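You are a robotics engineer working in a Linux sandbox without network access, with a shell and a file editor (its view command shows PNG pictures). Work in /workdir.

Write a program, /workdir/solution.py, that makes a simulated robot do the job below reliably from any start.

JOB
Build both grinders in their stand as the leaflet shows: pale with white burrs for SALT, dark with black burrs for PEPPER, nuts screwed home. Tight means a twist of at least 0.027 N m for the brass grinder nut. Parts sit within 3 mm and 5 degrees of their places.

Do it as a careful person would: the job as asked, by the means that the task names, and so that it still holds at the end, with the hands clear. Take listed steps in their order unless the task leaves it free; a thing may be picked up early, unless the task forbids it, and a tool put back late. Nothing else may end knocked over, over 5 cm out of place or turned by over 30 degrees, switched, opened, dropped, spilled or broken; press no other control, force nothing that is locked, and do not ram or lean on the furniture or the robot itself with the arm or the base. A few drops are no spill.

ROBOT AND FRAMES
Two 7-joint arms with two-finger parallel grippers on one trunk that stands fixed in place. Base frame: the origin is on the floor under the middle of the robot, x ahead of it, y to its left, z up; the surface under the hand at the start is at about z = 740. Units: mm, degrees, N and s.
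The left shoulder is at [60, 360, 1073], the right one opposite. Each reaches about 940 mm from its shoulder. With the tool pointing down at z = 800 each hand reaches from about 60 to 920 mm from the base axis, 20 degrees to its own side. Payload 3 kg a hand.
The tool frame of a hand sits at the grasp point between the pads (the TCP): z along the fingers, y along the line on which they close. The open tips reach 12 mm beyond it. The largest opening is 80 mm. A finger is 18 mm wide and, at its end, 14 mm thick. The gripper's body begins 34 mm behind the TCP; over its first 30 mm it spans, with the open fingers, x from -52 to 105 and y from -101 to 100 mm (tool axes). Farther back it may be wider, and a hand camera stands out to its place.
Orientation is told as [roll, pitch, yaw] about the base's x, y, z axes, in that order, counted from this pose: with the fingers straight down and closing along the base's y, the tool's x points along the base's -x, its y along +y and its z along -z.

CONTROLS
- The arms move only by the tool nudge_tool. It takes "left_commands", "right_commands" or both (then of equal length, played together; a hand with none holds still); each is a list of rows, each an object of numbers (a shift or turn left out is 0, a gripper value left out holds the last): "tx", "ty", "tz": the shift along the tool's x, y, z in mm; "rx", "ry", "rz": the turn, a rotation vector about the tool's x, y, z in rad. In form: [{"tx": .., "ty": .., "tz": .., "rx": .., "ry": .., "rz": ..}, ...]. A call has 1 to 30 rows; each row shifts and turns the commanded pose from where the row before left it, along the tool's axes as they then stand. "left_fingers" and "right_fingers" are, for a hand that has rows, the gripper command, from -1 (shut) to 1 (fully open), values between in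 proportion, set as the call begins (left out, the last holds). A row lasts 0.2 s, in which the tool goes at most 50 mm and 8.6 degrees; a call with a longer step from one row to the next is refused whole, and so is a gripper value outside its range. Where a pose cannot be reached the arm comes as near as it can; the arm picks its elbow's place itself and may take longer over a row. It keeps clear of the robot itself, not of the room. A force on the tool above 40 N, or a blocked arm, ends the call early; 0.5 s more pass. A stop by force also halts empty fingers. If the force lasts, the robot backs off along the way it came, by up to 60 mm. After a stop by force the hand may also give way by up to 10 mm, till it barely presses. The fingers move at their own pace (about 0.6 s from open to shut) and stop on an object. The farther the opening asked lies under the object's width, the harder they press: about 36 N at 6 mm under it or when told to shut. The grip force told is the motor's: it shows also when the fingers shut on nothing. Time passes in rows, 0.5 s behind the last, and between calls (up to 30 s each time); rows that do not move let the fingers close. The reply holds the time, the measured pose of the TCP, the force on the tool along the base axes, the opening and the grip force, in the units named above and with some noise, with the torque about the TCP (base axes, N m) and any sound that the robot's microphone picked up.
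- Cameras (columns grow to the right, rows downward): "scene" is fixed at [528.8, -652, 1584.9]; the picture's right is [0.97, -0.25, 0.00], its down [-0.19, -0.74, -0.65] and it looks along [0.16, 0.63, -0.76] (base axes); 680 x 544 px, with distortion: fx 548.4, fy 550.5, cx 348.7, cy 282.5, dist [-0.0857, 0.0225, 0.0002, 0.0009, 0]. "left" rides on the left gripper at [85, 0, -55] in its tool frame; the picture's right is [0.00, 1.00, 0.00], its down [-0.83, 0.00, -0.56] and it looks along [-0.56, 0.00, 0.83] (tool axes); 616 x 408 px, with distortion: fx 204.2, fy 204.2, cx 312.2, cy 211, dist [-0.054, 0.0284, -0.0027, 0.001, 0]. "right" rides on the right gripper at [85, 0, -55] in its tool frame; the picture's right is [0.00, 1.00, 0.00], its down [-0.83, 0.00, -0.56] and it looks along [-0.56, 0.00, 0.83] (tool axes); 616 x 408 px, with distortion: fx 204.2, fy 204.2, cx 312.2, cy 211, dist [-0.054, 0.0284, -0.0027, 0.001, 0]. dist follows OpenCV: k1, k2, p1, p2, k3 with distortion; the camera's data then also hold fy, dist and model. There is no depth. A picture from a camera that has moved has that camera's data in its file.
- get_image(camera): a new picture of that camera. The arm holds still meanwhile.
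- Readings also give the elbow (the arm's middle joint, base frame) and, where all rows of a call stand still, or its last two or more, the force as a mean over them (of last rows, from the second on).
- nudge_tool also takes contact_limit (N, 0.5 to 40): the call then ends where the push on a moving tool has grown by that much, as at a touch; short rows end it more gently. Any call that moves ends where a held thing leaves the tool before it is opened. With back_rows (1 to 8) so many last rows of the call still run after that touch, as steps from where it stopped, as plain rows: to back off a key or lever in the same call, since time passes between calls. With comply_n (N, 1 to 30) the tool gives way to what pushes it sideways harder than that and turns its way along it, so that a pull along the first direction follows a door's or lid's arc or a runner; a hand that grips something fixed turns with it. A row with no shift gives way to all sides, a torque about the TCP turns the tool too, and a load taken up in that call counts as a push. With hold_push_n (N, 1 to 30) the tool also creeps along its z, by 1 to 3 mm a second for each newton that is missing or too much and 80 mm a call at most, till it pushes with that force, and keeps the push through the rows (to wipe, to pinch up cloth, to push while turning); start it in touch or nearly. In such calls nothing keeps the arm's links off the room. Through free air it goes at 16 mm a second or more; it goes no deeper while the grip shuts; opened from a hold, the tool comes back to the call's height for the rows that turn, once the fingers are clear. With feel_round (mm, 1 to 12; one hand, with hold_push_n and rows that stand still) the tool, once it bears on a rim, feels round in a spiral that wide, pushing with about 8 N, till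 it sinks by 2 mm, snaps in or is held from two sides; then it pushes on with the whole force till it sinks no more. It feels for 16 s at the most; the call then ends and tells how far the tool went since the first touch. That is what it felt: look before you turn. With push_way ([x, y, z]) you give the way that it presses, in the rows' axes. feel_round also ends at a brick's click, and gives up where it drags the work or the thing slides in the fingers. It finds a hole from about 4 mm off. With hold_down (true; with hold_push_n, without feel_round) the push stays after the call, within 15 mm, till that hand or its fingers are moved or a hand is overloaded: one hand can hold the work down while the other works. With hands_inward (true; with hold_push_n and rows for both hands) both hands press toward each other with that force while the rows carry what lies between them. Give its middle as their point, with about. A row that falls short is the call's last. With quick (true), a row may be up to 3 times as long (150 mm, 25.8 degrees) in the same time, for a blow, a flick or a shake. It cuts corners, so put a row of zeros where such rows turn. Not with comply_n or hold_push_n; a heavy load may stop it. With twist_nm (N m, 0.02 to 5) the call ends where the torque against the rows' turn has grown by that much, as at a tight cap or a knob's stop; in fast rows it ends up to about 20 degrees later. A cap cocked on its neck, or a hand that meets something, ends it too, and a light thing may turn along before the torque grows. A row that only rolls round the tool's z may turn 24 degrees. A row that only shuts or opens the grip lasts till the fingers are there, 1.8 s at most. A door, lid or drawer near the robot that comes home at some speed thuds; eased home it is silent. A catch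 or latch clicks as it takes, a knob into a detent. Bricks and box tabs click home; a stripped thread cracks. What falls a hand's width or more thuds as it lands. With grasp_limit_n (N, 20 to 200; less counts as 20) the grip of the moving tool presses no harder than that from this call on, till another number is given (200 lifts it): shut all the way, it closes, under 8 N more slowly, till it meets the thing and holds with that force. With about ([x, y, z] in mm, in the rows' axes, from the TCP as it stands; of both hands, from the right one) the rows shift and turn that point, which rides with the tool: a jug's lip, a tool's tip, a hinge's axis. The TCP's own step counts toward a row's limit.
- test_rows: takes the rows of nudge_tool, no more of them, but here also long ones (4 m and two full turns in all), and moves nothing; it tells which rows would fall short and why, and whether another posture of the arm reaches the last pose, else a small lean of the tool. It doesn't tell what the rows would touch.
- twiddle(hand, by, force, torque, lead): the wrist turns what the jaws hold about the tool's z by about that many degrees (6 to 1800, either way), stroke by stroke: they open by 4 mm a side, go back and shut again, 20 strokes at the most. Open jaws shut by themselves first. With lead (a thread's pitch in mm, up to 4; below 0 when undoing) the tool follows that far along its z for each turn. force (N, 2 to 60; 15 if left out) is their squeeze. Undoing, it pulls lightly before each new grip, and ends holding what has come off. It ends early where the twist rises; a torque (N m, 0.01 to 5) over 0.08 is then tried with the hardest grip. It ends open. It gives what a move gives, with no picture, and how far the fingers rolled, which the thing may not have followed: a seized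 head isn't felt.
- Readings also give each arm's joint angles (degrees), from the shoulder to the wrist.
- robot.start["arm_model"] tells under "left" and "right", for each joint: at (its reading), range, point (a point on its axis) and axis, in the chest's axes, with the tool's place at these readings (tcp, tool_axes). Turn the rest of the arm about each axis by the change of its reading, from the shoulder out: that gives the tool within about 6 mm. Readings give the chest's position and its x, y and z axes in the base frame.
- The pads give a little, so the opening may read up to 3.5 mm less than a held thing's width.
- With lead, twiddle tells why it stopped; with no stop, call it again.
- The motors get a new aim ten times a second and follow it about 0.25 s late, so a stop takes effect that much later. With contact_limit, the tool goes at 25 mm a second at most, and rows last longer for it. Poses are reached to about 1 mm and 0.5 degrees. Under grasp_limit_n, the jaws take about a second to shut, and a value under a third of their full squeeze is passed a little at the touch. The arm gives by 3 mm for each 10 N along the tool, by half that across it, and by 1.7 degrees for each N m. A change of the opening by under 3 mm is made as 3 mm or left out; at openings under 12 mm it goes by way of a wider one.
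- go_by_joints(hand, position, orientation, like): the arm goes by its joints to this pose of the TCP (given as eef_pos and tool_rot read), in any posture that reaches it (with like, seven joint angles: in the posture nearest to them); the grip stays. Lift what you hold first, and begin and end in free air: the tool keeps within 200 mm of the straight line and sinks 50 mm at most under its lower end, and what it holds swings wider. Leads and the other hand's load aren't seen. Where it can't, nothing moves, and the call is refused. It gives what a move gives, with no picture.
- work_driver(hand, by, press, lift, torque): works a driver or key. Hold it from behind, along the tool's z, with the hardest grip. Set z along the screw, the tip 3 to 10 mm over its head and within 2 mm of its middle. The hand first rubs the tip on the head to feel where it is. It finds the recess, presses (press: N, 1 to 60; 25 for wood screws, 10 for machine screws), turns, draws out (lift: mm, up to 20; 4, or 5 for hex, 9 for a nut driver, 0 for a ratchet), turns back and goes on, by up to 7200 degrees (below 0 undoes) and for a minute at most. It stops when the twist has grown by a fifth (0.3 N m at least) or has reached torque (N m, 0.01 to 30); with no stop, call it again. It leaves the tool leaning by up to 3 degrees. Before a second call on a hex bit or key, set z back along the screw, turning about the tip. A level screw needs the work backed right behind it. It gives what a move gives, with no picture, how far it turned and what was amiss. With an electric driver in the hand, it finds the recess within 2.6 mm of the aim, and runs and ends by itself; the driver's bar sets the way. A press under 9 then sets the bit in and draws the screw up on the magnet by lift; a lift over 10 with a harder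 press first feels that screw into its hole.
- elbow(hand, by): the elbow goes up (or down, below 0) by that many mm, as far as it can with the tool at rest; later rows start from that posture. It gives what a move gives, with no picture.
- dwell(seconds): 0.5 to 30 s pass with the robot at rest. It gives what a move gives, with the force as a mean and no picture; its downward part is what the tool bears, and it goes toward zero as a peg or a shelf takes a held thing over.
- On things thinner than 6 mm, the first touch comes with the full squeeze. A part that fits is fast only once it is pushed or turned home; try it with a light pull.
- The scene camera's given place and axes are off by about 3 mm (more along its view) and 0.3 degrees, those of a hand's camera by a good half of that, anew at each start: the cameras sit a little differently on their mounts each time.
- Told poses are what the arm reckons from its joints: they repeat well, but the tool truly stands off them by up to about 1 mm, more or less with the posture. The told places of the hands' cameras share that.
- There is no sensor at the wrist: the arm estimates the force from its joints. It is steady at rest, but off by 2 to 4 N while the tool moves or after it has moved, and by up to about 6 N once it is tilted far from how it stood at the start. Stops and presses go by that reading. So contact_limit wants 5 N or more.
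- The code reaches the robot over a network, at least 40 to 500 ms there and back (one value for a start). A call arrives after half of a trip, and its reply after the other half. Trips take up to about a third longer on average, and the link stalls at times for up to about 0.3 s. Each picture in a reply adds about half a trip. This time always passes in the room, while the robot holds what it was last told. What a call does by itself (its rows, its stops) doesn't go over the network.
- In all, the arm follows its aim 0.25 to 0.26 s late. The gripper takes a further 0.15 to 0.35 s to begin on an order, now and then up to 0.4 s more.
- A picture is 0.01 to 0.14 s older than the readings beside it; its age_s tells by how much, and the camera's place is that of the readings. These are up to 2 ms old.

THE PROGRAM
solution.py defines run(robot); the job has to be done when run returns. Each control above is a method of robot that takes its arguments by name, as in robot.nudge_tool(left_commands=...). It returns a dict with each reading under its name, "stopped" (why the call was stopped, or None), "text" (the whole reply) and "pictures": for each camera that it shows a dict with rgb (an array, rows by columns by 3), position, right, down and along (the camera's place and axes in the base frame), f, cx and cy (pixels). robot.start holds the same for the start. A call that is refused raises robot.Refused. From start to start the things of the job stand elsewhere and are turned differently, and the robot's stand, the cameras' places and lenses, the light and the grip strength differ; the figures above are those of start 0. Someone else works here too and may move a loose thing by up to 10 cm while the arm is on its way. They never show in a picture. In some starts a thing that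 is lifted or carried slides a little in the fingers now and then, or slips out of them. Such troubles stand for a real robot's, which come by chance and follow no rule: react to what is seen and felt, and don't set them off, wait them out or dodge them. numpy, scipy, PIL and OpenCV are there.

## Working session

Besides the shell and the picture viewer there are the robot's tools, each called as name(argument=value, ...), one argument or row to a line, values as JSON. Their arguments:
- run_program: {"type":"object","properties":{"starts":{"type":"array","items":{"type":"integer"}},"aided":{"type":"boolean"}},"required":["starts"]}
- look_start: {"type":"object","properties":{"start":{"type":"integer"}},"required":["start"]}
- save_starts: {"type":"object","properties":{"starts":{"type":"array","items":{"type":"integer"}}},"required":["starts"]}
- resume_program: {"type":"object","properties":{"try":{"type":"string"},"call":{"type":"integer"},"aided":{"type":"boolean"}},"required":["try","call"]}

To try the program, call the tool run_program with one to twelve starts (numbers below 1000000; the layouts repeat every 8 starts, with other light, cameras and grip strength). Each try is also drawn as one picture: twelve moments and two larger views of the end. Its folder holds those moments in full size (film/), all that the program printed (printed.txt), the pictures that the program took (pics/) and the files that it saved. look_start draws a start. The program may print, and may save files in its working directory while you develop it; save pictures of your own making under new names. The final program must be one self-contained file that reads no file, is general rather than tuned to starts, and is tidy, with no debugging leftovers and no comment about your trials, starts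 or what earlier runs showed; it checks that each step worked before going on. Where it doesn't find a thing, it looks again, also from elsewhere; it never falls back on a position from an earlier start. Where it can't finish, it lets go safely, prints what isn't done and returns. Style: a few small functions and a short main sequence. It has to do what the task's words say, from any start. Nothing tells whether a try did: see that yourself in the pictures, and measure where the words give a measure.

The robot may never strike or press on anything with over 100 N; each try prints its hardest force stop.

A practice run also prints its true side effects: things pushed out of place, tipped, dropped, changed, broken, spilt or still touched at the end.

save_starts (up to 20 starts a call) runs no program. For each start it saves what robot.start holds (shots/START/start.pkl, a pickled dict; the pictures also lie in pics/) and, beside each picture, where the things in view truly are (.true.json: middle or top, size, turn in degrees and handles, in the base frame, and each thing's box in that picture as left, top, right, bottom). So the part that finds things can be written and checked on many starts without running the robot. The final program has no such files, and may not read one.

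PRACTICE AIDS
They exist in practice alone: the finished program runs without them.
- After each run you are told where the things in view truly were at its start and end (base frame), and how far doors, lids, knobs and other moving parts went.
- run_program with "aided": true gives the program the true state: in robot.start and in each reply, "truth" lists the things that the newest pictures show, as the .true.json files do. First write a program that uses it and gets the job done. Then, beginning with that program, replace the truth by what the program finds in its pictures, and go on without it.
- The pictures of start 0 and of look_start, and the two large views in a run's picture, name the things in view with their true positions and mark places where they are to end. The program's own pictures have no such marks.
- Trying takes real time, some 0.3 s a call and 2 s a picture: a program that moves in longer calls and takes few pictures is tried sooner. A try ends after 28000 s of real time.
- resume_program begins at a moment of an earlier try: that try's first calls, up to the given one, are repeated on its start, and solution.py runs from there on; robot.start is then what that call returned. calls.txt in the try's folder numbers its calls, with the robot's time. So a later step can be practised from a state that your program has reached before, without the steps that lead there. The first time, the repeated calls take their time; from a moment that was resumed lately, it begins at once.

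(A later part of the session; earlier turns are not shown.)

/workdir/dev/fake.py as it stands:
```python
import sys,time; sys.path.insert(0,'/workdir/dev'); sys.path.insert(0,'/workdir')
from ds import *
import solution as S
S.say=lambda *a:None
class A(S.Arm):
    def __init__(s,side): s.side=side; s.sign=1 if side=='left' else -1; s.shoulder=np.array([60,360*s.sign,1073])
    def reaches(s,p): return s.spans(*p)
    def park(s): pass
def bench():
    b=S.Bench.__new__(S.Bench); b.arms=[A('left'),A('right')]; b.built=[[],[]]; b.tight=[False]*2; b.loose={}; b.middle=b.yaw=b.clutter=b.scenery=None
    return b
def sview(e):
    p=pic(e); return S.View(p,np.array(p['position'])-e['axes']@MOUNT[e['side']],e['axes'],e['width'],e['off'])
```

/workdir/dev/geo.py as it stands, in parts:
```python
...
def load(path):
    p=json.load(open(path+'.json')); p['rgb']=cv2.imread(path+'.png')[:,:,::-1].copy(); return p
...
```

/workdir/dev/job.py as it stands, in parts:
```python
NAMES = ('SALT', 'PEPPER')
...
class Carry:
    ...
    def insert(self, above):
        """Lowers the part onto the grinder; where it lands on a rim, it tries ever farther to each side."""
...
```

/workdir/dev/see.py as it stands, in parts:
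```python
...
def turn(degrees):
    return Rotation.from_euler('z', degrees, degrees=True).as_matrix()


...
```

run_program(
  starts=[8,9,10,11,12,13,14,15],
  aided=true,
)

```text
start 8: the program ran to its end; ended at 1109 s after 575 calls; force stops 0; side effects: none; picture: runs/027_start8/film.png
truly, at the start (base frame, mm): grinder stand middle [774.0, -31.0, 751.0], turned -74.0 degrees; grinder foot middle [640.0, 118.0, 751.0], turned -84.0 degrees; white burr shaft middle [861.0, -310.0, 818.0], turned -86.0 degrees; white burr ring middle [654.0, 252.0, 749.0], turned -58.0 degrees; grinder spring middle [829.0, 127.0, 751.0], turned -107.0 degrees; pale grinder body middle [895.0, 302.0, 785.0], turned -94.0 degrees; pale grinder crown middle [784.0, 278.0, 759.0], turned -73.0 degrees; grinder foot middle [646.0, -42.0, 751.0], turned -58.0 degrees; black burr shaft middle [856.0, -240.0, 818.0], turned -86.0 degrees; black burr ring middle [632.0, -233.0, 749.0], turned -67.0 degrees; grinder spring middle [809.0, -176.0, 751.0], turned -97.0 degrees; dark grinder body middle [813.0, 193.0, 785.0], turned -80.0 degrees; dark grinder crown middle [707.0, -288.0, 759.0], turned -72.0 degrees; brass grinder nut middle [886.0, 370.0, 748.0], turned -130.0 degrees; brass grinder nut middle [752.0, -381.0, 748.0], turned -68.0 degrees
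truly, at the end (base frame, mm): grinder stand middle [774.0, -31.0, 751.0], turned -74.0 degrees; grinder foot middle [759.0, 17.0, 765.0], turned -89.0 degrees; pale grinder body middle [758.0, 17.0, 815.0], turned -120.0 degrees; pale grinder crown middle [759.0, 17.0, 872.0], turned -94.0 degrees; grinder foot middle [787.0, -78.0, 765.0], turned -56.0 degrees; black burr shaft middle [786.0, -78.0, 830.0], turned -41.0 degrees; dark grinder body middle [787.0, -78.0, 815.0], turned -39.0 degrees; dark grinder crown middle [786.0, -78.0, 872.0], turned -36.0 degrees; brass grinder nut middle [759.0, 17.0, 901.0], turned -161.0 degrees; brass grinder nut middle [786.0, -78.0, 901.0], turned -44.0 degrees; drying rack arm middle [761.0, 528.0, 760.0], turned -90.0 degrees; drying rack arm middle [761.0, 573.0, 760.0], turned -90.0 degrees; drying rack arm middle [761.0, 618.0, 760.0], turned -90.0 degrees; pizza box lid flap middle [780.0, -592.0, 741.0], turned to 0.0 degrees (shut 90.0, open 0.0); drying rack arm middle [761.0, 663.0, 760.0], turned -90.0 degrees; dowel rest middle [765.0, 640.0, 750.0], turned -90.0 degrees
truly, parts that move: pizza box lid flap turns from 90 (shut) to 0 (open) degrees: 0 at the start, 0 to 0 on the way, 0 at the end
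SALT: built
PEPPER: built

start 9: the program ran to its end; ended at 1162 s after 638 calls; force stops 0; side effects: none; picture: runs/027_start9/film.png
truly, at the start (base frame, mm): grinder stand middle [758.0, -1.0, 751.0], turned -119.0 degrees; grinder foot middle [665.0, 177.0, 751.0], turned -83.0 degrees; white burr shaft middle [856.0, -281.0, 818.0], turned -94.0 degrees; white burr ring middle [681.0, 270.0, 749.0], turned -91.0 degrees; grinder spring middle [813.0, 178.0, 751.0], turned -104.0 degrees; pale grinder body middle [902.0, 324.0, 785.0], turned -79.0 degrees; pale grinder crown middle [746.0, 245.0, 759.0], turned -105.0 degrees; grinder foot middle [626.0, -187.0, 751.0], turned -103.0 degrees; black burr shaft middle [861.0, -211.0, 818.0], turned -94.0 degrees; black burr ring middle [693.0, -197.0, 749.0], turned -88.0 degrees; grinder spring middle [775.0, -186.0, 751.0], turned -58.0 degrees; dark grinder body middle [880.0, 205.0, 785.0], turned -113.0 degrees; dark grinder crown middle [725.0, -281.0, 759.0], turned -54.0 degrees; brass grinder nut middle [634.0, 282.0, 748.0], turned -66.0 degrees; brass grinder nut middle [675.0, -379.0, 748.0], turned -61.0 degrees; shaft block middle [859.0, -246.0, 749.0], turned -94.0 degrees
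truly, at the end (base frame, mm): grinder stand middle [758.0, -1.0, 751.0], turned -119.0 degrees; grinder foot middle [783.0, 42.0, 765.0], turned -99.0 degrees; pale grinder body middle [783.0, 42.0, 815.0], turned -120.0 degrees; pale grinder crown middle [782.0, 42.0, 872.0], turned -88.0 degrees; grinder foot middle [734.0, -44.0, 765.0], turned -95.0 degrees; black burr shaft middle [735.0, -44.0, 830.0], turned -43.0 degrees; dark grinder body middle [735.0, -44.0, 815.0], turned -133.0 degrees; dark grinder crown middle [734.0, -44.0, 872.0], turned -40.0 degrees; brass grinder nut middle [783.0, 42.0, 901.0], turned -87.0 degrees; brass grinder nut middle [735.0, -44.0, 901.0], turned -39.0 degrees; pizza box lid flap middle [780.0, -592.0, 741.0], turned to 0.0 degrees (shut 90.0, open 0.0); shaft block middle [859.0, -245.0, 749.0], turned -94.0 degrees; pizza box left lid wing middle [672.0, -701.0, 741.0], turned to 0.0 degrees (shut 90.0, open 0.0); pizza box lid middle [780.0, -704.0, 741.0], turned to 0.0 degrees (shut 90.0, open 0.0)
truly, parts that move: pizza box lid flap turns from 90 (shut) to 0 (open) degrees: 0 at the start, 0 to 0 on the way, 0 at the end; pizza box left lid wing turns from 90 (shut) to 0 (open) degrees: 0 at the start, 0 to 0 on the way, 0 at the end; pizza box lid turns from 90 (shut) to 0 (open) degrees: 0 at the start, 0 to 0 on the way, 0 at the end
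The foot for SALT: a part has been moved
SALT: built
PEPPER: built

start 10: the program ran to its end; ended at 1406 s after 811 calls; force stops 0; side effects: none; picture: runs/027_start10/film.png
truly, at the start (base frame, mm): grinder stand middle [770.0, -1.0, 751.0], turned -118.0 degrees; grinder foot middle [627.0, 104.0, 751.0], turned -116.0 degrees; white burr shaft middle [852.0, -321.0, 818.0], turned -96.0 degrees; white burr ring middle [672.0, 284.0, 749.0], turned -64.0 degrees; grinder spring middle [806.0, 140.0, 751.0], turned -116.0 degrees; pale grinder body middle [916.0, 318.0, 785.0], turned -74.0 degrees; pale grinder crown middle [747.0, 248.0, 759.0], turned -95.0 degrees; grinder foot middle [641.0, -180.0, 751.0], turned -54.0 degrees; black burr shaft middle [860.0, -251.0, 818.0], turned -96.0 degrees; black burr ring middle [715.0, -317.0, 749.0], turned -88.0 degrees; grinder spring middle [774.0, -176.0, 751.0], turned -123.0 degrees; dark grinder body middle [882.0, 238.0, 785.0], turned -97.0 degrees; dark grinder crown middle [751.0, -239.0, 759.0], turned -77.0 degrees; brass grinder nut middle [684.0, 372.0, 748.0], turned -53.0 degrees; brass grinder nut middle [627.0, -342.0, 748.0], turned -121.0 degrees
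truly, at the end (base frame, mm): grinder stand middle [770.0, -1.0, 751.0], turned -118.0 degrees; grinder foot middle [793.0, 43.0, 765.0], turned -118.0 degrees; grinder spring middle [869.0, 37.0, 747.0], turned -137.0 degrees; pale grinder body middle [793.0, 42.0, 815.0], turned -114.0 degrees; pale grinder crown middle [793.0, 42.0, 872.0], turned -77.0 degrees; grinder foot middle [746.0, -44.0, 765.0], turned -47.0 degrees; dark grinder body middle [746.0, -44.0, 815.0], turned -128.0 degrees; dark grinder crown middle [746.0, -44.0, 872.0], turned -63.0 degrees; brass grinder nut middle [793.0, 42.0, 906.0], turned -78.0 degrees; brass grinder nut middle [746.0, -44.0, 901.0], turned -95.0 degrees; drying rack arm middle [761.0, 528.0, 760.0], turned -90.0 degrees; drying rack arm middle [761.0, 573.0, 760.0], turned -90.0 degrees; drying rack arm middle [761.0, 618.0, 760.0], turned -90.0 degrees; pizza box lid flap middle [780.0, -592.0, 741.0], turned to 0.0 degrees (shut 90.0, open 0.0); shaft block middle [856.0, -287.0, 749.0], turned -96.0 degrees; drying rack arm middle [761.0, 663.0, 760.0], turned -90.0 degrees
truly, parts that move: pizza box lid flap turns from 90 (shut) to 0 (open) degrees: 0 at the start, 0 to 0 on the way, 0 at the end
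The nut for SALT: the left hand does not get to [ 793.   42. 1040.]
The nut for SALT: the left hand does not get to [ 793.   42. 1040.]
The nut for SALT: the left hand does not get to [ 793.   42. 1040.]
SALT: nut not tight
PEPPER: built

start 11: the program ran to its end; ended at 1683 s after 1063 calls; force stops 0; side effects: none; picture: runs/027_start11/film.png
truly, at the start (base frame, mm): grinder stand middle [751.0, -5.0, 751.0], turned -72.0 degrees; grinder foot middle [624.0, 141.0, 751.0], turned -111.0 degrees; white burr shaft middle [899.0, -242.0, 818.0], turned -93.0 degrees; white burr ring middle [716.0, 293.0, 749.0], turned -110.0 degrees; grinder spring middle [682.0, 161.0, 751.0], turned -93.0 degrees; pale grinder body middle [941.0, 271.0, 785.0], turned -58.0 degrees; pale grinder crown middle [844.0, 216.0, 759.0], turned -83.0 degrees; grinder foot middle [628.0, -90.0, 751.0], turned -111.0 degrees; black burr shaft middle [903.0, -172.0, 818.0], turned -93.0 degrees; black burr ring middle [696.0, -254.0, 749.0], turned -89.0 degrees; grinder spring middle [719.0, -210.0, 751.0], turned -71.0 degrees; dark grinder body middle [892.0, 138.0, 785.0], turned -107.0 degrees; dark grinder crown middle [801.0, -259.0, 759.0], turned -85.0 degrees; brass grinder nut middle [686.0, 369.0, 748.0], turned -111.0 degrees; brass grinder nut middle [738.0, -390.0, 748.0], turned -79.0 degrees; drying rack arm middle [761.0, 528.0, 760.0], turned -90.0 degrees
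truly, at the end (base frame, mm): grinder stand middle [751.0, -5.0, 751.0], turned -72.0 degrees; grinder foot middle [736.0, 43.0, 765.0], turned -115.0 degrees; pale grinder body middle [736.0, 43.0, 815.0], turned -74.0 degrees; pale grinder crown middle [736.0, 43.0, 872.0], turned -98.0 degrees; grinder foot middle [767.0, -52.0, 765.0], turned -87.0 degrees; dark grinder body middle [768.0, -51.0, 815.0], turned -66.0 degrees; dark grinder crown middle [768.0, -51.0, 872.0], turned -51.0 degrees; brass grinder nut middle [736.0, 43.0, 901.0], turned -146.0 degrees; brass grinder nut middle [757.0, -401.0, 750.0], turned -4.0 degrees; drying rack arm middle [761.0, 528.0, 760.0], turned -90.0 degrees; drying rack arm middle [761.0, 573.0, 760.0], turned -90.0 degrees; drying rack arm middle [761.0, 618.0, 760.0], turned -90.0 degrees; pizza box lid flap middle [780.0, -592.0, 741.0], turned to 0.0 degrees (shut 90.0, open 0.0); drying rack arm middle [761.0, 663.0, 760.0], turned -90.0 degrees; dowel rest middle [765.0, 640.0, 750.0], turned -90.0 degrees; pizza box left lid wing middle [673.0, -700.0, 741.0], turned to 0.0 degrees (shut 90.0, open 0.0)
truly, parts that move: pizza box lid flap turns from 90 (shut) to 0 (open) degrees: 0 at the start, 0 to 0 on the way, 0 at the end; pizza box left lid wing turns from 90 (shut) to 0 (open) degrees: 0 at the start, 0 to 0 on the way, 0 at the end; pizza box lid turns from 90 (shut) to 0 (open) degrees: 0 at the start, 0 to 0 on the way, 0 at the end; pizza box right lid wing turns from 90 (shut) to 0 (open) degrees: 0 at the start, 0 to 0 on the way, 0 at the end
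The foot for PEPPER: a part has been moved
The nut for PEPPER: it slipped out of the right hand
Stopped: the nut for PEPPER could not be fitted
SALT: built
PEPPER: nut not fitted, nut not tight

start 12: the program ran to its end; ended at 749 s after 510 calls; force stops 0; side effects: none; picture: runs/027_start12/film.png
truly, at the start (base frame, mm): grinder stand middle [796.0, -44.0, 751.0], turned -113.0 degrees; grinder foot middle [697.0, 143.0, 751.0], turned -89.0 degrees; white burr shaft middle [864.0, -289.0, 818.0], turned -91.0 degrees; white burr ring middle [633.0, 185.0, 749.0], turned -94.0 degrees; grinder spring middle [670.0, 88.0, 751.0], turned -66.0 degrees; pale grinder body middle [945.0, 263.0, 785.0], turned -91.0 degrees; pale grinder crown middle [748.0, 289.0, 759.0], turned -101.0 degrees; grinder foot middle [654.0, -128.0, 751.0], turned -99.0 degrees; black burr shaft middle [865.0, -219.0, 818.0], turned -91.0 degrees; black burr ring middle [643.0, -224.0, 749.0], turned -97.0 degrees; grinder spring middle [684.0, -192.0, 751.0], turned -88.0 degrees; dark grinder body middle [855.0, 249.0, 785.0], turned -78.0 degrees; dark grinder crown middle [742.0, -258.0, 759.0], turned -68.0 degrees; brass grinder nut middle [792.0, 399.0, 748.0], turned -122.0 degrees; brass grinder nut middle [640.0, -280.0, 748.0], turned -94.0 degrees; shaft block middle [865.0, -254.0, 749.0], turned -91.0 degrees
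truly, at the end (base frame, mm): grinder stand middle [796.0, -44.0, 751.0], turned -113.0 degrees; grinder foot middle [816.0, 4.0, 765.0], turned -125.0 degrees; pale grinder body middle [817.0, 5.0, 815.0], turned -121.0 degrees; pale grinder crown middle [817.0, 5.0, 872.0], turned -130.0 degrees; grinder foot middle [776.0, -89.0, 765.0], turned -70.0 degrees; black burr shaft middle [777.0, -89.0, 830.0], turned -60.0 degrees; dark grinder body middle [776.0, -89.0, 815.0], turned -83.0 degrees; dark grinder crown middle [777.0, -89.0, 872.0], turned -56.0 degrees; brass grinder nut middle [817.0, 6.0, 906.0], turned -151.0 degrees; brass grinder nut middle [640.0, -280.0, 748.0], turned -94.0 degrees; shaft block middle [865.0, -253.0, 749.0], turned -91.0 degrees; drying rack arm middle [761.0, 528.0, 760.0], turned -90.0 degrees; drying rack arm middle [761.0, 573.0, 760.0], turned -90.0 degrees; drying rack arm middle [761.0, 618.0, 760.0], turned -90.0 degrees; grinder leaflet middle [1072.0, -4.0, 873.0], turned -87.0 degrees; pizza box lid flap middle [780.0, -592.0, 741.0], turned to 0.0 degrees (shut 90.0, open 0.0)
truly, parts that move: pizza box lid flap turns from 90 (shut) to 0 (open) degrees: 0 at the start, 0 to 0 on the way, 0 at the end
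The nut for SALT: the left hand does not get to [ 817.    6. 1040.]
Stopped: the right hand does not get to [ 864. -287.  945.]
SALT: nut not fitted, nut not tight
PEPPER: nut not fitted, nut not tight

start 13: the program ran to its end; ended at 1201 s after 579 calls; force stops 0; side effects: none; picture: runs/027_start13/film.png
truly, at the start (base frame, mm): grinder stand middle [751.0, -7.0, 751.0], turned -69.0 degrees; grinder foot middle [638.0, 165.0, 751.0], turned -82.0 degrees; white burr shaft middle [882.0, -197.0, 818.0], turned -94.0 degrees; white burr ring middle [620.0, 236.0, 749.0], turned -115.0 degrees; grinder spring middle [793.0, 160.0, 751.0], turned -57.0 degrees; pale grinder body middle [861.0, 341.0, 785.0], turned -113.0 degrees; pale grinder crown middle [763.0, 289.0, 759.0], turned -73.0 degrees; grinder foot middle [624.0, -183.0, 751.0], turned -105.0 degrees; black burr shaft middle [887.0, -127.0, 818.0], turned -94.0 degrees; black burr ring middle [800.0, -182.0, 749.0], turned -104.0 degrees; grinder spring middle [718.0, -186.0, 751.0], turned -82.0 degrees; dark grinder body middle [859.0, 238.0, 785.0], turned -100.0 degrees; dark grinder crown middle [762.0, -290.0, 759.0], turned -97.0 degrees; brass grinder nut middle [725.0, 222.0, 748.0], turned -81.0 degrees; brass grinder nut middle [799.0, -387.0, 748.0], turned -89.0 degrees; shaft block middle [885.0, -162.0, 749.0], turned -94.0 degrees
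truly, at the end (base frame, mm): grinder stand middle [751.0, -7.0, 751.0], turned -69.0 degrees; grinder foot middle [734.0, 39.0, 765.0], turned -79.0 degrees; pale grinder body middle [735.0, 39.0, 815.0], turned -137.0 degrees; pale grinder crown middle [735.0, 38.0, 872.0], turned -101.0 degrees; grinder foot middle [770.0, -54.0, 765.0], turned -88.0 degrees; black burr shaft middle [769.0, -54.0, 830.0], turned -63.0 degrees; dark grinder body middle [769.0, -53.0, 815.0], turned -79.0 degrees; dark grinder crown middle [769.0, -53.0, 872.0], turned -59.0 degrees; brass grinder nut middle [734.0, 38.0, 901.0], turned -102.0 degrees; brass grinder nut middle [769.0, -54.0, 901.0], turned -68.0 degrees; drying rack arm middle [761.0, 528.0, 760.0], turned -90.0 degrees; drying rack arm middle [761.0, 573.0, 760.0], turned -90.0 degrees; drying rack arm middle [761.0, 618.0, 760.0], turned -90.0 degrees; pizza box lid flap middle [780.0, -592.0, 741.0], turned to 0.0 degrees (shut 90.0, open 0.0); drying rack arm middle [761.0, 663.0, 760.0], turned -90.0 degrees; dowel rest middle [765.0, 640.0, 750.0], turned -90.0 degrees
truly, parts that move: pizza box lid flap turns from 90 (shut) to 0 (open) degrees: 0 at the start, 0 to 0 on the way, 0 at the end
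SALT: built
PEPPER: built

start 14: the program ran to its end; ended at 1224 s after 731 calls; force stops 0; side effects: none; picture: runs/027_start14/film.png
truly, at the start (base frame, mm): grinder stand middle [800.0, -47.0, 751.0], turned -96.0 degrees; grinder foot middle [682.0, 97.0, 751.0], turned -61.0 degrees; white burr shaft middle [898.0, -236.0, 818.0], turned -91.0 degrees; white burr ring middle [621.0, 222.0, 749.0], turned -87.0 degrees; grinder spring middle [776.0, 208.0, 751.0], turned -70.0 degrees; pale grinder body middle [887.0, 310.0, 785.0], turned -85.0 degrees; pale grinder crown middle [694.0, 192.0, 759.0], turned -97.0 degrees; grinder foot middle [651.0, -44.0, 751.0], turned -122.0 degrees; black burr shaft middle [899.0, -166.0, 818.0], turned -91.0 degrees; black burr ring middle [600.0, -201.0, 749.0], turned -93.0 degrees; grinder spring middle [730.0, -221.0, 751.0], turned -98.0 degrees; dark grinder body middle [837.0, 167.0, 785.0], turned -104.0 degrees; dark grinder crown middle [684.0, -278.0, 759.0], turned -105.0 degrees; brass grinder nut middle [643.0, 359.0, 748.0], turned -91.0 degrees; brass grinder nut middle [787.0, -398.0, 748.0], turned -126.0 degrees
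truly, at the end (base frame, mm): grinder stand middle [800.0, -47.0, 751.0], turned -96.0 degrees; grinder foot middle [806.0, 3.0, 765.0], turned -113.0 degrees; pale grinder body middle [806.0, 4.0, 815.0], turned -5.0 degrees; grinder foot middle [795.0, -97.0, 765.0], turned -130.0 degrees; dark grinder body middle [796.0, -97.0, 815.0], turned -69.0 degrees; brass grinder nut middle [787.0, -398.0, 748.0], turned -126.0 degrees; drying rack arm middle [761.0, 528.0, 760.0], turned -90.0 degrees; drying rack arm middle [761.0, 573.0, 760.0], turned -90.0 degrees; drying rack arm middle [761.0, 618.0, 760.0], turned -90.0 degrees; pizza box lid flap middle [780.0, -592.0, 741.0], turned to 0.0 degrees (shut 90.0, open 0.0); drying rack arm middle [761.0, 663.0, 760.0], turned -90.0 degrees; dowel rest middle [765.0, 640.0, 750.0], turned -90.0 degrees; pizza box left lid wing middle [672.0, -701.0, 741.0], turned to 0.0 degrees (shut 90.0, open 0.0); drying rack arm middle [761.0, 708.0, 760.0], turned -90.0 degrees; pizza box lid middle [780.0, -704.0, 741.0], turned to 0.0 degrees (shut 90.0, open 0.0)
truly, parts that move: pizza box lid flap turns from 90 (shut) to 0 (open) degrees: 0 at the start, 0 to 0 on the way, 0 at the end; pizza box left lid wing turns from 90 (shut) to 0 (open) degrees: 0 at the start, 0 to 0 on the way, 0 at the end; pizza box lid turns from 90 (shut) to 0 (open) degrees: 0 at the start, 0 to 0 on the way, 0 at the end
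The body for SALT: it slipped out of the left hand
The body for SALT: it slipped out of the left hand
The nut for SALT: the left hand does not get to [ 807.    5. 1040.]
Stopped: no hand gets at the nut for SALT
SALT: nut not fitted, nut not tight
PEPPER: nut not fitted, nut not tight

start 15: the program ran to its end; ended at 716 s after 477 calls; force stops 0; side effects: none; picture: runs/027_start15/film.png
truly, at the start (base frame, mm): grinder stand middle [790.0, -44.0, 751.0], turned -77.0 degrees; grinder foot middle [630.0, 120.0, 751.0], turned -88.0 degrees; white burr shaft middle [889.0, -323.0, 818.0], turned -72.0 degrees; white burr ring middle [690.0, 238.0, 749.0], turned -98.0 degrees; grinder spring middle [818.0, 222.0, 751.0], turned -63.0 degrees; pale grinder body middle [854.0, 316.0, 785.0], turned -95.0 degrees; pale grinder crown middle [772.0, 286.0, 759.0], turned -116.0 degrees; grinder foot middle [641.0, -142.0, 751.0], turned -78.0 degrees; black burr shaft middle [867.0, -257.0, 818.0], turned -72.0 degrees; black burr ring middle [684.0, -215.0, 749.0], turned -123.0 degrees; grinder spring middle [800.0, -206.0, 751.0], turned -69.0 degrees; dark grinder body middle [890.0, 216.0, 785.0], turned -102.0 degrees; dark grinder crown middle [778.0, -263.0, 759.0], turned -84.0 degrees; brass grinder nut middle [660.0, 312.0, 748.0], turned -126.0 degrees; brass grinder nut middle [625.0, -257.0, 748.0], turned -96.0 degrees; shaft block middle [878.0, -290.0, 749.0], turned -72.0 degrees
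truly, at the end (base frame, mm): grinder stand middle [790.0, -44.0, 751.0], turned -77.0 degrees; grinder foot middle [778.0, 5.0, 765.0], turned -91.0 degrees; pale grinder body middle [777.0, 6.0, 815.0], turned -118.0 degrees; pale grinder crown middle [778.0, 6.0, 872.0], turned -130.0 degrees; grinder foot middle [801.0, -93.0, 765.0], turned -48.0 degrees; dark grinder body middle [801.0, -92.0, 815.0], turned -113.0 degrees; dark grinder crown middle [802.0, -92.0, 872.0], turned -52.0 degrees; brass grinder nut middle [778.0, 6.0, 906.0], turned -148.0 degrees; brass grinder nut middle [625.0, -257.0, 748.0], turned -96.0 degrees; drying rack arm middle [761.0, 528.0, 760.0], turned -90.0 degrees; drying rack arm middle [761.0, 573.0, 760.0], turned -90.0 degrees; drying rack arm middle [761.0, 618.0, 760.0], turned -90.0 degrees; pizza box lid flap middle [780.0, -592.0, 741.0], turned to 0.0 degrees (shut 90.0, open 0.0); drying rack arm middle [761.0, 663.0, 760.0], turned -90.0 degrees; dowel rest middle [765.0, 640.0, 750.0], turned -90.0 degrees; shaft block middle [878.0, -290.0, 749.0], turned -72.0 degrees
truly, parts that move: pizza box lid flap turns from 90 (shut) to 0 (open) degrees: 0 at the start, 0 to 0 on the way, 0 at the end
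The nut for SALT: the left hand does not get to [ 777.    6. 1040.]
Stopped: no hand gets at the nut for SALT
SALT: nut not fitted, nut not tight
PEPPER: nut not fitted, nut not tight
```

```bash
cd /workdir && for k in 8 9 10 11 12 13 14 15; do echo "== $k"; grep -E '!!|INSPECT|SURVEY|holds|nut at|centre|table' runs/027_start$k/dev.txt | cut -c1-230 | head -60; done
```

```text
== 8
37 SURVEY stand [773. -30. 740.] -73.6 0.6 max err 1.5 clutter 633
225      !! sound heard: thud
300    entry q 0.47 w 13.0 err [ 0.5 -1.5  3.9] t1 !! OFF
318    check q 0.48 w 28.1 err [3.5 3.1 0. ] t0 !! OFF
604      holds [ 751.5   20.7  871.9 -206.   -83.7] 50.8 17.4 [ 84.6  92.1 -73.6  83.1 -17.7  28.5 113.3]
618      centre [-1.9 -1. ]
808      nut at 892.58896999375
887      holds [778.9 -80.8 873.2 201.2 -83.8] 51.1 17.8 [ 74.8  90.6 -69.7  64.3 -25.2  34.3 113.8]
898      centre [-1.5  0.5]
1085      nut at 892.1500625
== 9
36 SURVEY stand [758.5  -0.4 740. ] -118.9 0.58 max err 2.2 clutter 623
48    low q 0.07 w 69.9 err [-48.6  39.5   0. ] t0 !! OFF
48 !! TROUBLE a part has been moved
125    INSPECT ('foot', 0) [714.4 135.8 751. ] [0. 0.] q 0.50 views 6 err [-0.6 -0.2  0. ] true tilt 0
125 SURVEY stand [758.5  -0.4 740. ] -119.0 0.58 max err 2.2 clutter 626
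376    check q 0.52 w 48.1 err [-3.4  4.5  0. ] t0 !! OFF
418    check q 0.62 w 27.8 err [ 0.8 -4.2  0. ] t0 !! OFF
456    check q 0.61 w 28.1 err [3.3 4.2 0. ] t0 !! OFF
672      holds [ 774.9   47.   872.9 -209.2  -84.1] 51.1 19.9 [ 76.1  91.4 -70.6  66.5 -19.3  40.5 111.4]
685      centre [-0.4 -0.8]
871      nut at 892.906028995625
948      holds [727.3 -47.1 872.5 204.9 -84. ] 51.1 20.0 [ 88.3  91.7 -73.3  84.4 -17.6  30.  113.6]
957      centre [ 0.1 -0.4]
1139      nut at 892.54524606875
== 10
36 SURVEY stand [770.3  -0.1 740. ] -117.8 0.58 max err 1.6 clutter 551
221      !! sound heard: thud
292    entry q 0.47 w 12.8 slid [ -7.8  -1.6 -10.5] q 0.54 !! SLID err [-0.8  0.1 -0.1] t0
312      !! sound heard: thud
316    check q 0.57 w 28.0 err [-78.8   7.7  49. ] t90 !! OFF
531    target q 0.49 w 51.6 slid [1.9 0.9 1.7] q 0.58 !! SLID err [-1.3 -0.2 -0.1] t0
618      holds [ 786.4   46.1  873.5 -207.9  -83.8] 50.4 18.7 [ 73.2  90.  -68.5  64.1 -23.6  39.9 112.9]
644 !! TROUBLE the left hand does not get to [ 793.   42. 1040.]
722    INSPECT ('nut', 0) [ 853.1 -320.4  750.4] [183.  178.6] q 0.31 views 6 err [226.1  21.6   2.4] true tilt 0
743    INSPECT ('nut', 0) [ 861.  -249.9  750. ] [ 94.1 177.4] q 0.31 views 4 err [234.   92.1   2. ] true tilt 0
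743 SURVEY stand [769.5  -0.4 740. ] -118.2 0.4 max err 0.4 clutter 582
784      holds [ 786.4   46.3  873.2 -208.1  -84.3] 50.4 19.2 [ 73.5  91.  -69.6  63.8 -22.1  40.1 112.5]
809 !! TROUBLE the left hand does not get to [ 793.   42. 1040.]
891    INSPECT ('nut', 0) [ 853.2 -320.3  749.6] [173.3 174.9] q 0.31 views 6 err [226.2  21.7   1.6] true tilt 0
913    INSPECT ('nut', 0) [ 860.8 -250.1  750. ] [184.  178.5] q 0.32 views 4 err [233.8  91.9   2. ] true tilt 0
932    INSPECT ('nut', 0) [ 860.9 -250.   749.9] [456.2 180.6] q 0.32 views 4 err [233.9  92.    1.9] true tilt 0
932 SURVEY stand [769.6  -0.5 740. ] -118.1 0.4 max err 0.4 clutter 580
974      holds [ 786.6   46.1  872.5 -208.2  -84. ] 50.4 19.1 [ 74.8  94.7 -74.3  64.3 -13.2  39.  108.3]
1000 !! TROUBLE the left hand does not get to [ 793.   42. 1040.]
1082    INSPECT ('nut', 0) [ 853.3 -320.7  750.5] [177.3 180.4] q 0.32 views 6 err [226.3  21.3   2.5] true tilt 0
1104    INSPECT ('nut', 0) [ 860.8 -250.2  750.3] [278.6 181.3] q 0.32 views 4 err [233.8  91.8   2.3] true tilt 0
1123    INSPECT ('nut', 0) [ 860.6 -250.2  750.6] [301.1 182.6] q 0.32 views 4 err [233.6  91.8   2.6] true tilt 0
1123 SURVEY stand [769.6  -0.7 740. ] -118.1 0.4 max err 0.4 clutter 581
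1187      holds [738.  -47.5 872.1 204.9 -84. ] 51.2 18.8 [ 85.5  90.2 -71.8  81.3 -21.6  31.1 115. ]
1196      centre [-2.  1.]
1382      nut at 892.210424375
== 11
35 SURVEY stand [751.6  -4.1 740. ] -72.2 0.61 max err 1.7 clutter 597
104    low q 0.09 w 70.0 err [22.8 83.5  0. ] t0 !! OFF
104 !! TROUBLE a part has been moved
181    INSPECT ('foot', 1) [ 606.9 -173.3  751. ] [0. 0.] q 0.49 views 6 err [-0.1  0.7  0. ] true tilt 0
181 SURVEY stand [751.2  -3.9 740. ] -71.9 0.52 max err 1.7 clutter 597
316    target q 0.31 w 32.3 slid [-1.   1.  -4.4] q 0.42 !! SLID err [ 1.1 -0.8  4.9] t2 !! OFF
330      !! sound heard: thud
698      holds [ 728.5   46.5  872.8 -205.2  -83.6] 50.0 16.9 [ 88.   91.5 -73.2  84.  -17.2  30.2 112.9]
710      centre [-0.   0.2]
901      nut at 892.241868685625
935      !! stop nudge_tool stopped in row 4 (right hand): the held thing left the tool; the commanded pose is now the measured one
935 !! TROUBLE it slipped out of the right hand
1045    INSPECT ('nut', 1) [ 766.7 -401.3  749. ] [ -4.5 180.7] q 0.47 views 6 None
1045 SURVEY stand [ 999.  -157.9  740. ] 89.7 0.31 max err 0 clutter 577
1045 PLAN ('nut', 1) right [ 766.7 -401.3  757.6   16.7   50. ] [ 759.5 -408.3  756.2  -93.3  -25.3] table [-0.1  0.   0.1] -129
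1118    INSPECT ('nut', 1) [ 758.9 -401.1  750.8] [ -3.2 127.4] q 0.46 views 4 err [-1.1  1.9  0.8] true tilt 90
1118 PLAN ('nut', 1) right [ 760.9 -401.2  755.1   -3.4   10. ] [ 760.1 -399.   757.   -93.3   47.4] table [ 4.6  0.  -7.5] 137
1129    low q 0.59 w 29.5 tilt 127.4 err [-0.7  1.7  0.8] t90 !! OFF
1131    low q 0.49 w 29.5 tilt 127.4 err [-1.4  1.7  0.8] t90 !! OFF
1188    INSPECT ('nut', 1) [ 759.8 -399.2  751.4] [-88.2 127.5] q 0.44 views 4 err [-0.2  0.8  1.4] true tilt 88
1188 PLAN ('nut', 1) right [ 759.9 -401.2  756.2  -83.4  -25. ] [ 760.1 -398.6  755.4  -93.3   12.6] table [ 5.  -0.  -7.1] 103
1197    low q 0.40 w 30.8 tilt 127.5 err [0.  0.2 1.4] t88 !! OFF
1199    low q 0.36 w 30.8 tilt 127.5 err [ 0.1 -1.5  1.4] t88 !! OFF
1253    INSPECT ('nut', 1) [ 759.8 -402.3  749.8] [-2.3 84.5] q 0.46 views 4 err [-0.2  0.7 -0.2] true tilt 86
1253 PLAN ('nut', 1) right [ 762.3 -402.4  753.5   -3.5    0. ] [ 759.9 -402.5  753.8  -93.3    0. ] table [  3.5   0.  -11.3] 84
1323    INSPECT ('nut', 1) [ 759.  -401.2  751.4] [  0.1 127.4] q 0.46 views 4 err [-1.  -0.2  1.4] true tilt 86
1323 PLAN ('nut', 1) right [ 761.  -401.2  755.1   -3.4   10. ] [ 760.  -399.3  757.   -93.3   47.4] table [ 4.1  0.  -7.8] 137
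1335    low q 0.49 w 29.9 tilt 127.4 err [-0.6  0.7  1.4] t86 !! OFF
1337    low q 0.40 w 29.9 tilt 127.4 err [-1.4  0.7  1.4] t86 !! OFF
1394    INSPECT ('nut', 1) [ 759.9 -402.6  750.2] [-41.1 136.2] q 0.42 views 4 err [-1.1  0.4  0.2] true tilt 88
1394 PLAN ('nut', 1) right [ 761.2 -403.8  753.5  -43.6    0. ] [ 760.1 -398.8  757.   -93.3   46.2] table [ 3.5 -0.  -7.3] 136
1405    low q 0.44 w 30.0 tilt 136.2 err [0.8 1.2 0.2] t88 !! OFF
1407    low q 0.46 w 30.0 tilt 136.2 err [-1.6  1.2  0.2] t88 !! OFF
1463    INSPECT ('nut', 1) [ 754.9 -394.1  748.1] [-94.7 180.9] q 0.48 views 4 err [-1.1  0.9  0.1] true tilt 180
1463 PLAN ('nut', 1) right [ 754.9 -394.1  757.6   17.2   50. ] [ 759.5 -409.2  756.2  -93.3  -26.3] table [0.1 0.  1. ] 230
1533    INSPECT ('nut', 1) [ 755.4 -402.5  751. ] [ -7.9 127.4] q 0.46 views 4 err [-0.6  0.5  1. ] true tilt 90
1533 PLAN ('nut', 1) right [ 757.4 -402.8  755.1   -3.5   10. ] [ 760.1 -399.1  757.   -93.3   47.5] table [ 4.4 -0.  -7.6] 137
1544    low q 0.58 w 30.4 tilt 127.4 err [-0.6  0.8  1. ] t90 !! OFF
1547    low q 0.50 w 30.4 tilt 127.4 err [-1.6  0.4  1. ] t90 !! OFF
1600    INSPECT ('nut', 1) [ 760.2 -402.5  750.5] [-1.2 90.4] q 0.45 views 4 err [0.2 0.5 0.5] true tilt 90
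1600 PLAN ('nut', 1) right [ 762.7 -402.6  753.5   -3.5    0. ] [ 759.9 -402.5  753.6  -93.3    0.4] table [  3.  -0. -11.] 90
1671    INSPECT ('nut', 1) [ 756.4 -400.4  751.2] [  4.4 127.4] q 0.45 views 4 err [-0.6  0.6  1.2] true tilt 90
== 12
38 SURVEY stand [795.9 -41.8 740. ] -113.1 0.61 max err 1.9 clutter 569
313      !! sound heard: thud
358    check q 0.57 w 27.4 err [ 4. -2.  0.] t0 !! OFF
653      holds [ 809.4    8.9  873.4 -205.2  -84.2] 50.0 20.0 [ 72.7  92.5 -73.   69.4 -21.7  30.2 113.8]
678 !! TROUBLE the left hand does not get to [ 817.    6. 1040.]
== 13
41 SURVEY stand [751.4  -4.7 740. ] -68.9 0.56 max err 3.9 clutter 648
396    check q 0.56 w 27.7 err [3.6 2.3 0. ] t0 !! OFF
659      holds [ 727.4   41.8  872.6 -205.2  -84. ] 49.9 18.9 [ 88.5  91.8 -73.5  85.1 -17.3  29.7 113.5]
672      centre [ 0.3 -0. ]
874      nut at 893.1045526875
965      holds [762.4 -56.7 872.7 203.4 -84. ] 50.7 18.4 [ 82.1  96.6 -77.2  74.7  -9.4  30.3 107.7]
978      centre [-0.3  0.1]
1175      nut at 892.16088874375
== 14
42 SURVEY stand [800.5 -45.6 740. ] -95.7 0.61 max err 1.8 clutter 591
314    check q 0.47 w 48.3 err [-5.7 -1.3  0. ] t0 !! OFF
478      !! stop nudge_tool stopped in row 5 (left hand): the held thing left the tool; the commanded pose is now the measured one
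478 !! TROUBLE it slipped out of the left hand
542    INSPECT ('body', 0) [942.  375.7 766.8] [48.6 91.8] q 0.59 views 3 err [0.  1.7 0.8] true tilt 92
542 SURVEY stand [800.5 -46.  740. ] -95.4 0.44 max err 1.7 clutter 620
542 PLAN ('body', 0) left [918.9 349.5 767.8  39.3  35. ] [789.  305.  767.   88.4  36.8] table [ -0.  -0. -10.] 127
568      !! stop nudge_tool stopped in row 4 (left hand): the held thing left the tool; the commanded pose is now the measured one
568      !! sound heard: thud
568 !! TROUBLE it slipped out of the left hand
655    INSPECT ('body', 0) [785.2 309.2 785.2] [ 83.2 179.9] q 0.48 views 6 err [0.2 1.2 0.2] true tilt 180
655 SURVEY stand [800.5 -46.2 740. ] -95.3 0.45 max err 1.2 clutter 620
655 PLAN ('body', 0) left [785.2 309.1 820.2  66.  -35. ] [789.  305.  767.   88.4  54.9] table [ -0.  -0. -10.] 145
732    INSPECT ('body', 0) [775.7 343.1 770.5] [94.1 95.9] q 0.17 views 4 err [20.7  1.1  4.5] true tilt 92
821    INSPECT ('body', 0) [754.5 342.5 766.6] [87.1 91.7] q 0.57 views 6 err [-0.5  0.5  0.6] true tilt 92
821 SURVEY stand [800.4 -46.2 740. ] -95.3 0.45 max err 1.2 clutter 619
821 PLAN ('body', 0) left [756.3 377.5 765.5 271.4  40. ] [790.  340.  820.   88.4 -51.7] table [ -0.   0. -80.] -52
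891    INSPECT ('body', 0) [796.6 338.2 785. ] [0. 0.] q 0.48 views 3 err [-0.4  0.2  0. ] true tilt 0
960    target q 0.50 w 50.5 slid [ 1.  -0.4  1.5] q 0.59 !! SLID err [0.4 1.  0.3] t0
1113      holds [ 799.2    8.1  872.3 -205.2  -84. ] 50.5 18.7 [ 75.1  92.2 -73.1  72.8 -21.5  29.2 114.1]
1142 !! TROUBLE the left hand does not get to [ 807.    5. 1040.]
1212    INSPECT ('nut', 0) [ 899.6 -163.9  751.3] [172.2 178. ] q 0.39 views 4 err [  93.6 -167.9 -154.7] true tilt 0
1212 SURVEY stand [801.  -45.2 740. ] -96.0 0.39 max err 192.3 clutter 607 !! WRONG ('nut', 0) 192.3
== 15
39 SURVEY stand [789.5 -44.1 740. ] -76.9 0.59 max err 1.6 clutter 585
235      !! sound heard: thud
275      !! sound heard: thud
614      holds [ 769.4    9.5  873.5 -206.   -83.9] 49.8 16.2 [ 81.7  92.8 -74.3  80.8 -17.5  27.8 113. ]
640 !! TROUBLE the left hand does not get to [ 777.    6. 1040.]
706    INSPECT ('nut', 0) [ 888.9 -323.5  753.3] [191.3 181.2] q 0.36 views 4 err [263.9 -66.5   5.3] true tilt 0
706 SURVEY stand [789.2 -43.4 740. ] -76.4 0.4 max err 272.1 clutter 604 !! WRONG ('nut', 0) 272.1
```

```bash
cd /workdir && sed -n '/^478/,/^900/p' runs/027_start14/dev.txt | cut -c1-200; head -c 600 runs/027_start14/calls.txt; echo; awk '$0 ~ /t ?=? ?5[4-7][0-9]/' runs/027_start14/calls.txt | cut -c1-220 | head -40; ls runs/027_start14 runs/027_start14/film
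```

```text
478      !! stop nudge_tool stopped in row 5 (left hand): the held thing left the tool; the commanded pose is now the measured one
478 !! TROUBLE it slipped out of the left hand
542    INSPECT ('body', 0) [942.  375.7 766.8] [48.6 91.8] q 0.59 views 3 err [0.  1.7 0.8] true tilt 92
542 SURVEY stand [800.5 -46.  740. ] -95.4 0.44 max err 1.7 clutter 620
542 PLAN ('body', 0) left [918.9 349.5 767.8  39.3  35. ] [789.  305.  767.   88.4  36.8] table [ -0.  -0. -10.] 127
547    low q 0.62 w 68.0 tilt 91.8 err [-0.4  1.5  0.8] t92
549    low q 0.60 w 68.0 tilt 91.8 err [-0.1  1.6  0.8] t92
560    grip 54.3 54.0 [  0.3   0.  -10.5]
568      !! stop nudge_tool stopped in row 4 (left hand): the held thing left the tool; the commanded pose is now the measured one
568      !! sound heard: thud
568 !! TROUBLE it slipped out of the left hand
655    INSPECT ('body', 0) [785.2 309.2 785.2] [ 83.2 179.9] q 0.48 views 6 err [0.2 1.2 0.2] true tilt 180
655 SURVEY stand [800.5 -46.2 740. ] -95.3 0.45 max err 1.2 clutter 620
655 PLAN ('body', 0) left [785.2 309.1 820.2  66.  -35. ] [789.  305.  767.   88.4  54.9] table [ -0.  -0. -10.] 145
664    low q 0.46 w 63.5 tilt 179.9 err [0.1 2.3 0.2] t180
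666    low q 0.51 w 63.5 tilt 179.9 err [-0.2  1.3  0.2] t180
678    grip 53.2 54.0 [-0.5  0.  -9.1]
732    INSPECT ('body', 0) [775.7 343.1 770.5] [94.1 95.9] q 0.17 views 4 err [20.7  1.1  4.5] true tilt 92
821    INSPECT ('body', 0) [754.5 342.5 766.6] [87.1 91.7] q 0.57 views 6 err [-0.5  0.5  0.6] true tilt 92
821 SURVEY stand [800.4 -46.2 740. ] -95.3 0.45 max err 1.2 clutter 619
821 PLAN ('body', 0) left [756.3 377.5 765.5 271.4  40. ] [790.  340.  820.   88.4 -51.7] table [ -0.   0. -80.] -52
830    low q 0.66 w 61.9 tilt 91.7 err [-0.5  0.5  0.6] t92
832    low q 0.61 w 61.9 tilt 91.7 err [0.  0.3 0.6] t92
840    grip 49.8 50.0 [  0.    0.  -79.8]
891    INSPECT ('body', 0) [796.6 338.2 785. ] [0. 0.] q 0.48 views 3 err [-0.4  0.2  0. ] true tilt 0
891 PLAN ('body', 0) left [796.6 338.2 824.8  -1.7  45. ] [805.    3.6 854.8 -25.6  45. ]  [  0.    0.  -84.8] 45
900    hover q 0.69 w 65.7 err [-0.2  0.7  0. ] t0
1 6.3 s nudge_tool
2 12.5 s nudge_tool
3 12.8 s get_image
4 14.7 s nudge_tool
5 15.0 s get_image
6 16.7 s nudge_tool
7 17.0 s get_image
8 19.7 s nudge_tool
9 20.0 s get_image
10 21.9 s nudge_tool
11 22.2 s get_image
12 24.1 s nudge_tool
13 24.4 s get_image
14 26.0 s nudge_tool
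15 27.5 s nudge_tool
16 30.3 s nudge_tool
17 30.6 s get_image
18 32.6 s nudge_tool
19 32.8 s get_image
20 34.7 s nudge_tool
21 35.0 s get_image
22 37.7 s nudge_tool
23 38.0 s get_image
24 40.0 s nudge_tool
25 40.2 s get_image
26 42.2 s nudge_tool
27 42.5 s get_image
28 48.6 s nudge_tool
29 50.1 s nudge_tool
30 50.3 s tes
runs/027_start14:
calls.txt
dev.txt
film
film.png
log.pkl
pics
printed.txt
solution.py

runs/027_start14/film:
00_0s.png
01_38s.png
02_89s.png
03_128s.png
04_203s.png
05_282s.png
06_432s.png
07_595s.png
08_742s.png
09_880s.png
10_1087s.png
11_1224s.png
```

```bash
cd /workdir && tail -25 runs/027_start12/calls.txt | cut -c1-200; tail -12 runs/027_start12/dev.txt | cut -c1-200; sed -n '/^28[0-9]/,/^32[0-9]/p' runs/027_start10/dev.txt | cut -c1-200
```

```text
486 700.4 s nudge_tool
487 700.5 s get_image
488 702.1 s nudge_tool
489 702.3 s get_image
490 704.6 s nudge_tool
491 704.8 s get_image
492 706.6 s nudge_tool
493 706.7 s get_image
494 708.5 s nudge_tool
495 708.7 s get_image
496 730.2 s test_rows
497 732.7 s nudge_tool
498 734.4 s nudge_tool
499 734.5 s get_image
500 734.8 s test_rows
501 736.9 s nudge_tool
502 739.9 s nudge_tool
503 741.6 s nudge_tool
504 741.8 s get_image
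505 742.1 s test_rows
506 744.1 s nudge_tool
507 746.0 s nudge_tool
508 746.9 s nudge_tool
509 747.9 s nudge_tool
510 748.8 s nudge_tool
600    gripped q 0.51 w 18.9 err [-0.9  1.1 -0.5] t0
608    target q 0.51 w 18.9 err [ 0.2 -0.1  0.3] t1
608      stand [-0.2  0.1] -0.0 0.44
608      stack [0.4 1.5] 0.61
611    entry q 0.54 w 18.9 err [-0.1 -0.2 -0.3] t0
611      axis-foot [0.6 2.8]
619      push -0.5 [816.5   5.1 915.  -25.4  15.1] [0.9 1.8 4.6]
624    check q 0.54 w 34.0 err [-0.7  0.4  0. ] t0
626      stand [0.2 0.4] 0.1 0.43
626      stack [0.3 0.8] 0.59
653      holds [ 809.4    8.9  873.4 -205.2  -84.2] 50.0 20.0 [ 72.7  92.5 -73.   69.4 -21.7  30.2 113.8]
678 !! TROUBLE the left hand does not get to [ 817.    6. 1040.]
282    grip 12.8 14 [ -0.   0. -18.]
282    gripped q 0.32 w 12.8 err [ 1.5  1.4 -0.3] t0
289    target q 0.47 w 12.8 err [-0.2 -0.6 -0.4] t1
289      stand [-0.3 -1.1] -0.6 0.52
289      stack [ 0. -1.] 0.61
292    entry q 0.47 w 12.8 slid [ -7.8  -1.6 -10.5] q 0.54 !! SLID err [-0.8  0.1 -0.1] t0
292      axis-foot [ 1.3 -0.6]
300      push 19.4 [800.5  43.2 907.9   6.6   9.8] [0.3 0.1 0.7]
311      push -2.2 [801.4  43.3 886.3   6.6   9.9] [-0.8  0.1 -0.2]
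312      !! sound heard: thud
316    check q 0.57 w 28.0 err [-78.8   7.7  49. ] t90 !! OFF
321 PLAN ('spring', 1) right [ 774.6 -175.6  756.5   34.5    0. ] [746.8 -45.1 876.5  24.6   0. ]  [  0.    0.  -16.5] 0
```

```bash
cd /workdir && cat > /tmp/t10.py <<'E'
import sys; sys.path.insert(0,'/workdir/dev')
from fake import *
np.set_printoptions(precision=1,suppress=True,linewidth=200)
n=0
for d in sorted(glob.glob('runs/02[57]_start*')):
    L=pickle.load(open(d+'/log.pkl','rb')); ref=None
    for e in L:
        if e['tag'] in('gripped','target','entry') and e['truth']:
            c=[t for t in e['truth'] if t['name']==NAMES[e['kind']][e['i']]]
            if not c: continue
            t=min(c,key=lambda t:np.linalg.norm(t['centre']-e['pose'][:3]))
            rel=(t['centre']-e['pose'][:3])@S.turn(e['pose'][3])
            if e['tag']=='gripped': ref=(rel,e['kind'],e['i'],e['width']); n+=1
            elif ref and ref[1:3]==(e['kind'],e['i']) and (abs(rel-ref[0]).max()>2 or t['tilt']>2.5): print(d[5:],e['kind'],e['tag'],'lean %.0f'%e['pose'][4],rel-ref[0],'tilt',t['tilt'],ref[3],e['width'])
print(n)
E
python /tmp/t10.py; grep -h -c "left the tool" runs/02[57]_start*/dev.txt | tr '\n' ' '; grep -B3 -h "left the tool" runs/025_start*/dev.txt | cut -c1-150
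```

```text
025_start10 body target lean 45 [  32.5  337.9 -194.7] tilt 92 48.8 0.0
025_start11 ring target lean 20 [-123.1 -112.5 -187.5] tilt 0 32.6 0.0
025_start15 foot target lean 10 [ -88.4   36.5 -181.3] tilt 0 52.0 0.0
025_start8 body target lean 45 [ 261.9  267.9 -194.2] tilt 92 49.0 0.0
027_start11 ring target lean 21 [-0.9  0.5 -4.8] tilt 2 32.4 32.3
027_start11 ring entry lean 20 [-0.6  0.1 -4.3] tilt 3 32.4 32.3
027_start8 spring target lean 25 [-0.3  0.7 -2.2] tilt 2 13.0 13.0
027_start8 spring entry lean 25 [-0.2  0.7 -3.4] tilt 1 13.0 13.0
210
1 1 0 0 1 1 1 0 0 1 0 0 2 0 0 0 408    hover q 0.54 w 65.6 err [-0.6 -0.1  0. ] tilt 0
410    low q 0.48 w 65.6 err [-0.4  0.2  0. ] tilt 0
416    gripped q 0.40 w 48.8 slid [-0.3  0.2 -0.9] q 0.40 err [-0.   0.2  0.2] tilt 0
420      !! stop nudge_tool stopped in row 8 (left hand): the held thing left the tool; the commanded pose is now the measured one
--
290    hover q 0.47 w 50.0 err [-0.4  1.5  0. ] tilt 0
292    low q 0.39 w 50.0 err [-0.8  0.5  0. ] tilt 0
299    gripped q 0.33 w 32.6 slid [2.4 0.6 6.2] q 0.32 err [-0.7  1.1 -0.1] tilt 0
303      !! stop nudge_tool stopped in row 8 (right hand): the held thing left the tool; the commanded pose is now the measured one
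--
495    hover q 0.67 w 67.6 err [-0.   0.8  0. ] tilt 0
498    low q 0.58 w 67.6 err [-0.5  0.7  0. ] tilt 0
506    gripped q 0.53 w 50.9 slid [ 1.2 -0.6  1.3] q 0.57 err [-0.4  0.7  0.1] tilt 0
510      !! stop nudge_tool stopped in row 6 (left hand): the held thing left the tool; the commanded pose is now the measured one
--
433    hover q 0.51 w 69.5 err [-1.3 -0.1  0. ] tilt 0
435    low q 0.56 w 69.5 err [-0.5 -0.2  0. ] tilt 0
441    gripped q 0.53 w 52.0 slid [1.  0.4 0.6] q 0.52 err [-0.8 -0.2 -0.2] tilt 0
446      !! stop nudge_tool stopped in row 7 (right hand): the held thing left the tool; the commanded pose is now the measured one
--
366    hover q 0.52 w 65.9 err [-0.9  0.8  0. ] tilt 0
368    low q 0.47 w 65.9 err [-0.3 -0.   0. ] tilt 0
378    gripped q 0.44 w 49.0 slid [-0.  -0.2 -0.2] q 0.44 err [-0.1 -0.1  0.2] tilt 0
382      !! stop nudge_tool stopped in row 8 (left hand): the held thing left the tool; the commanded pose is now the measured one
```

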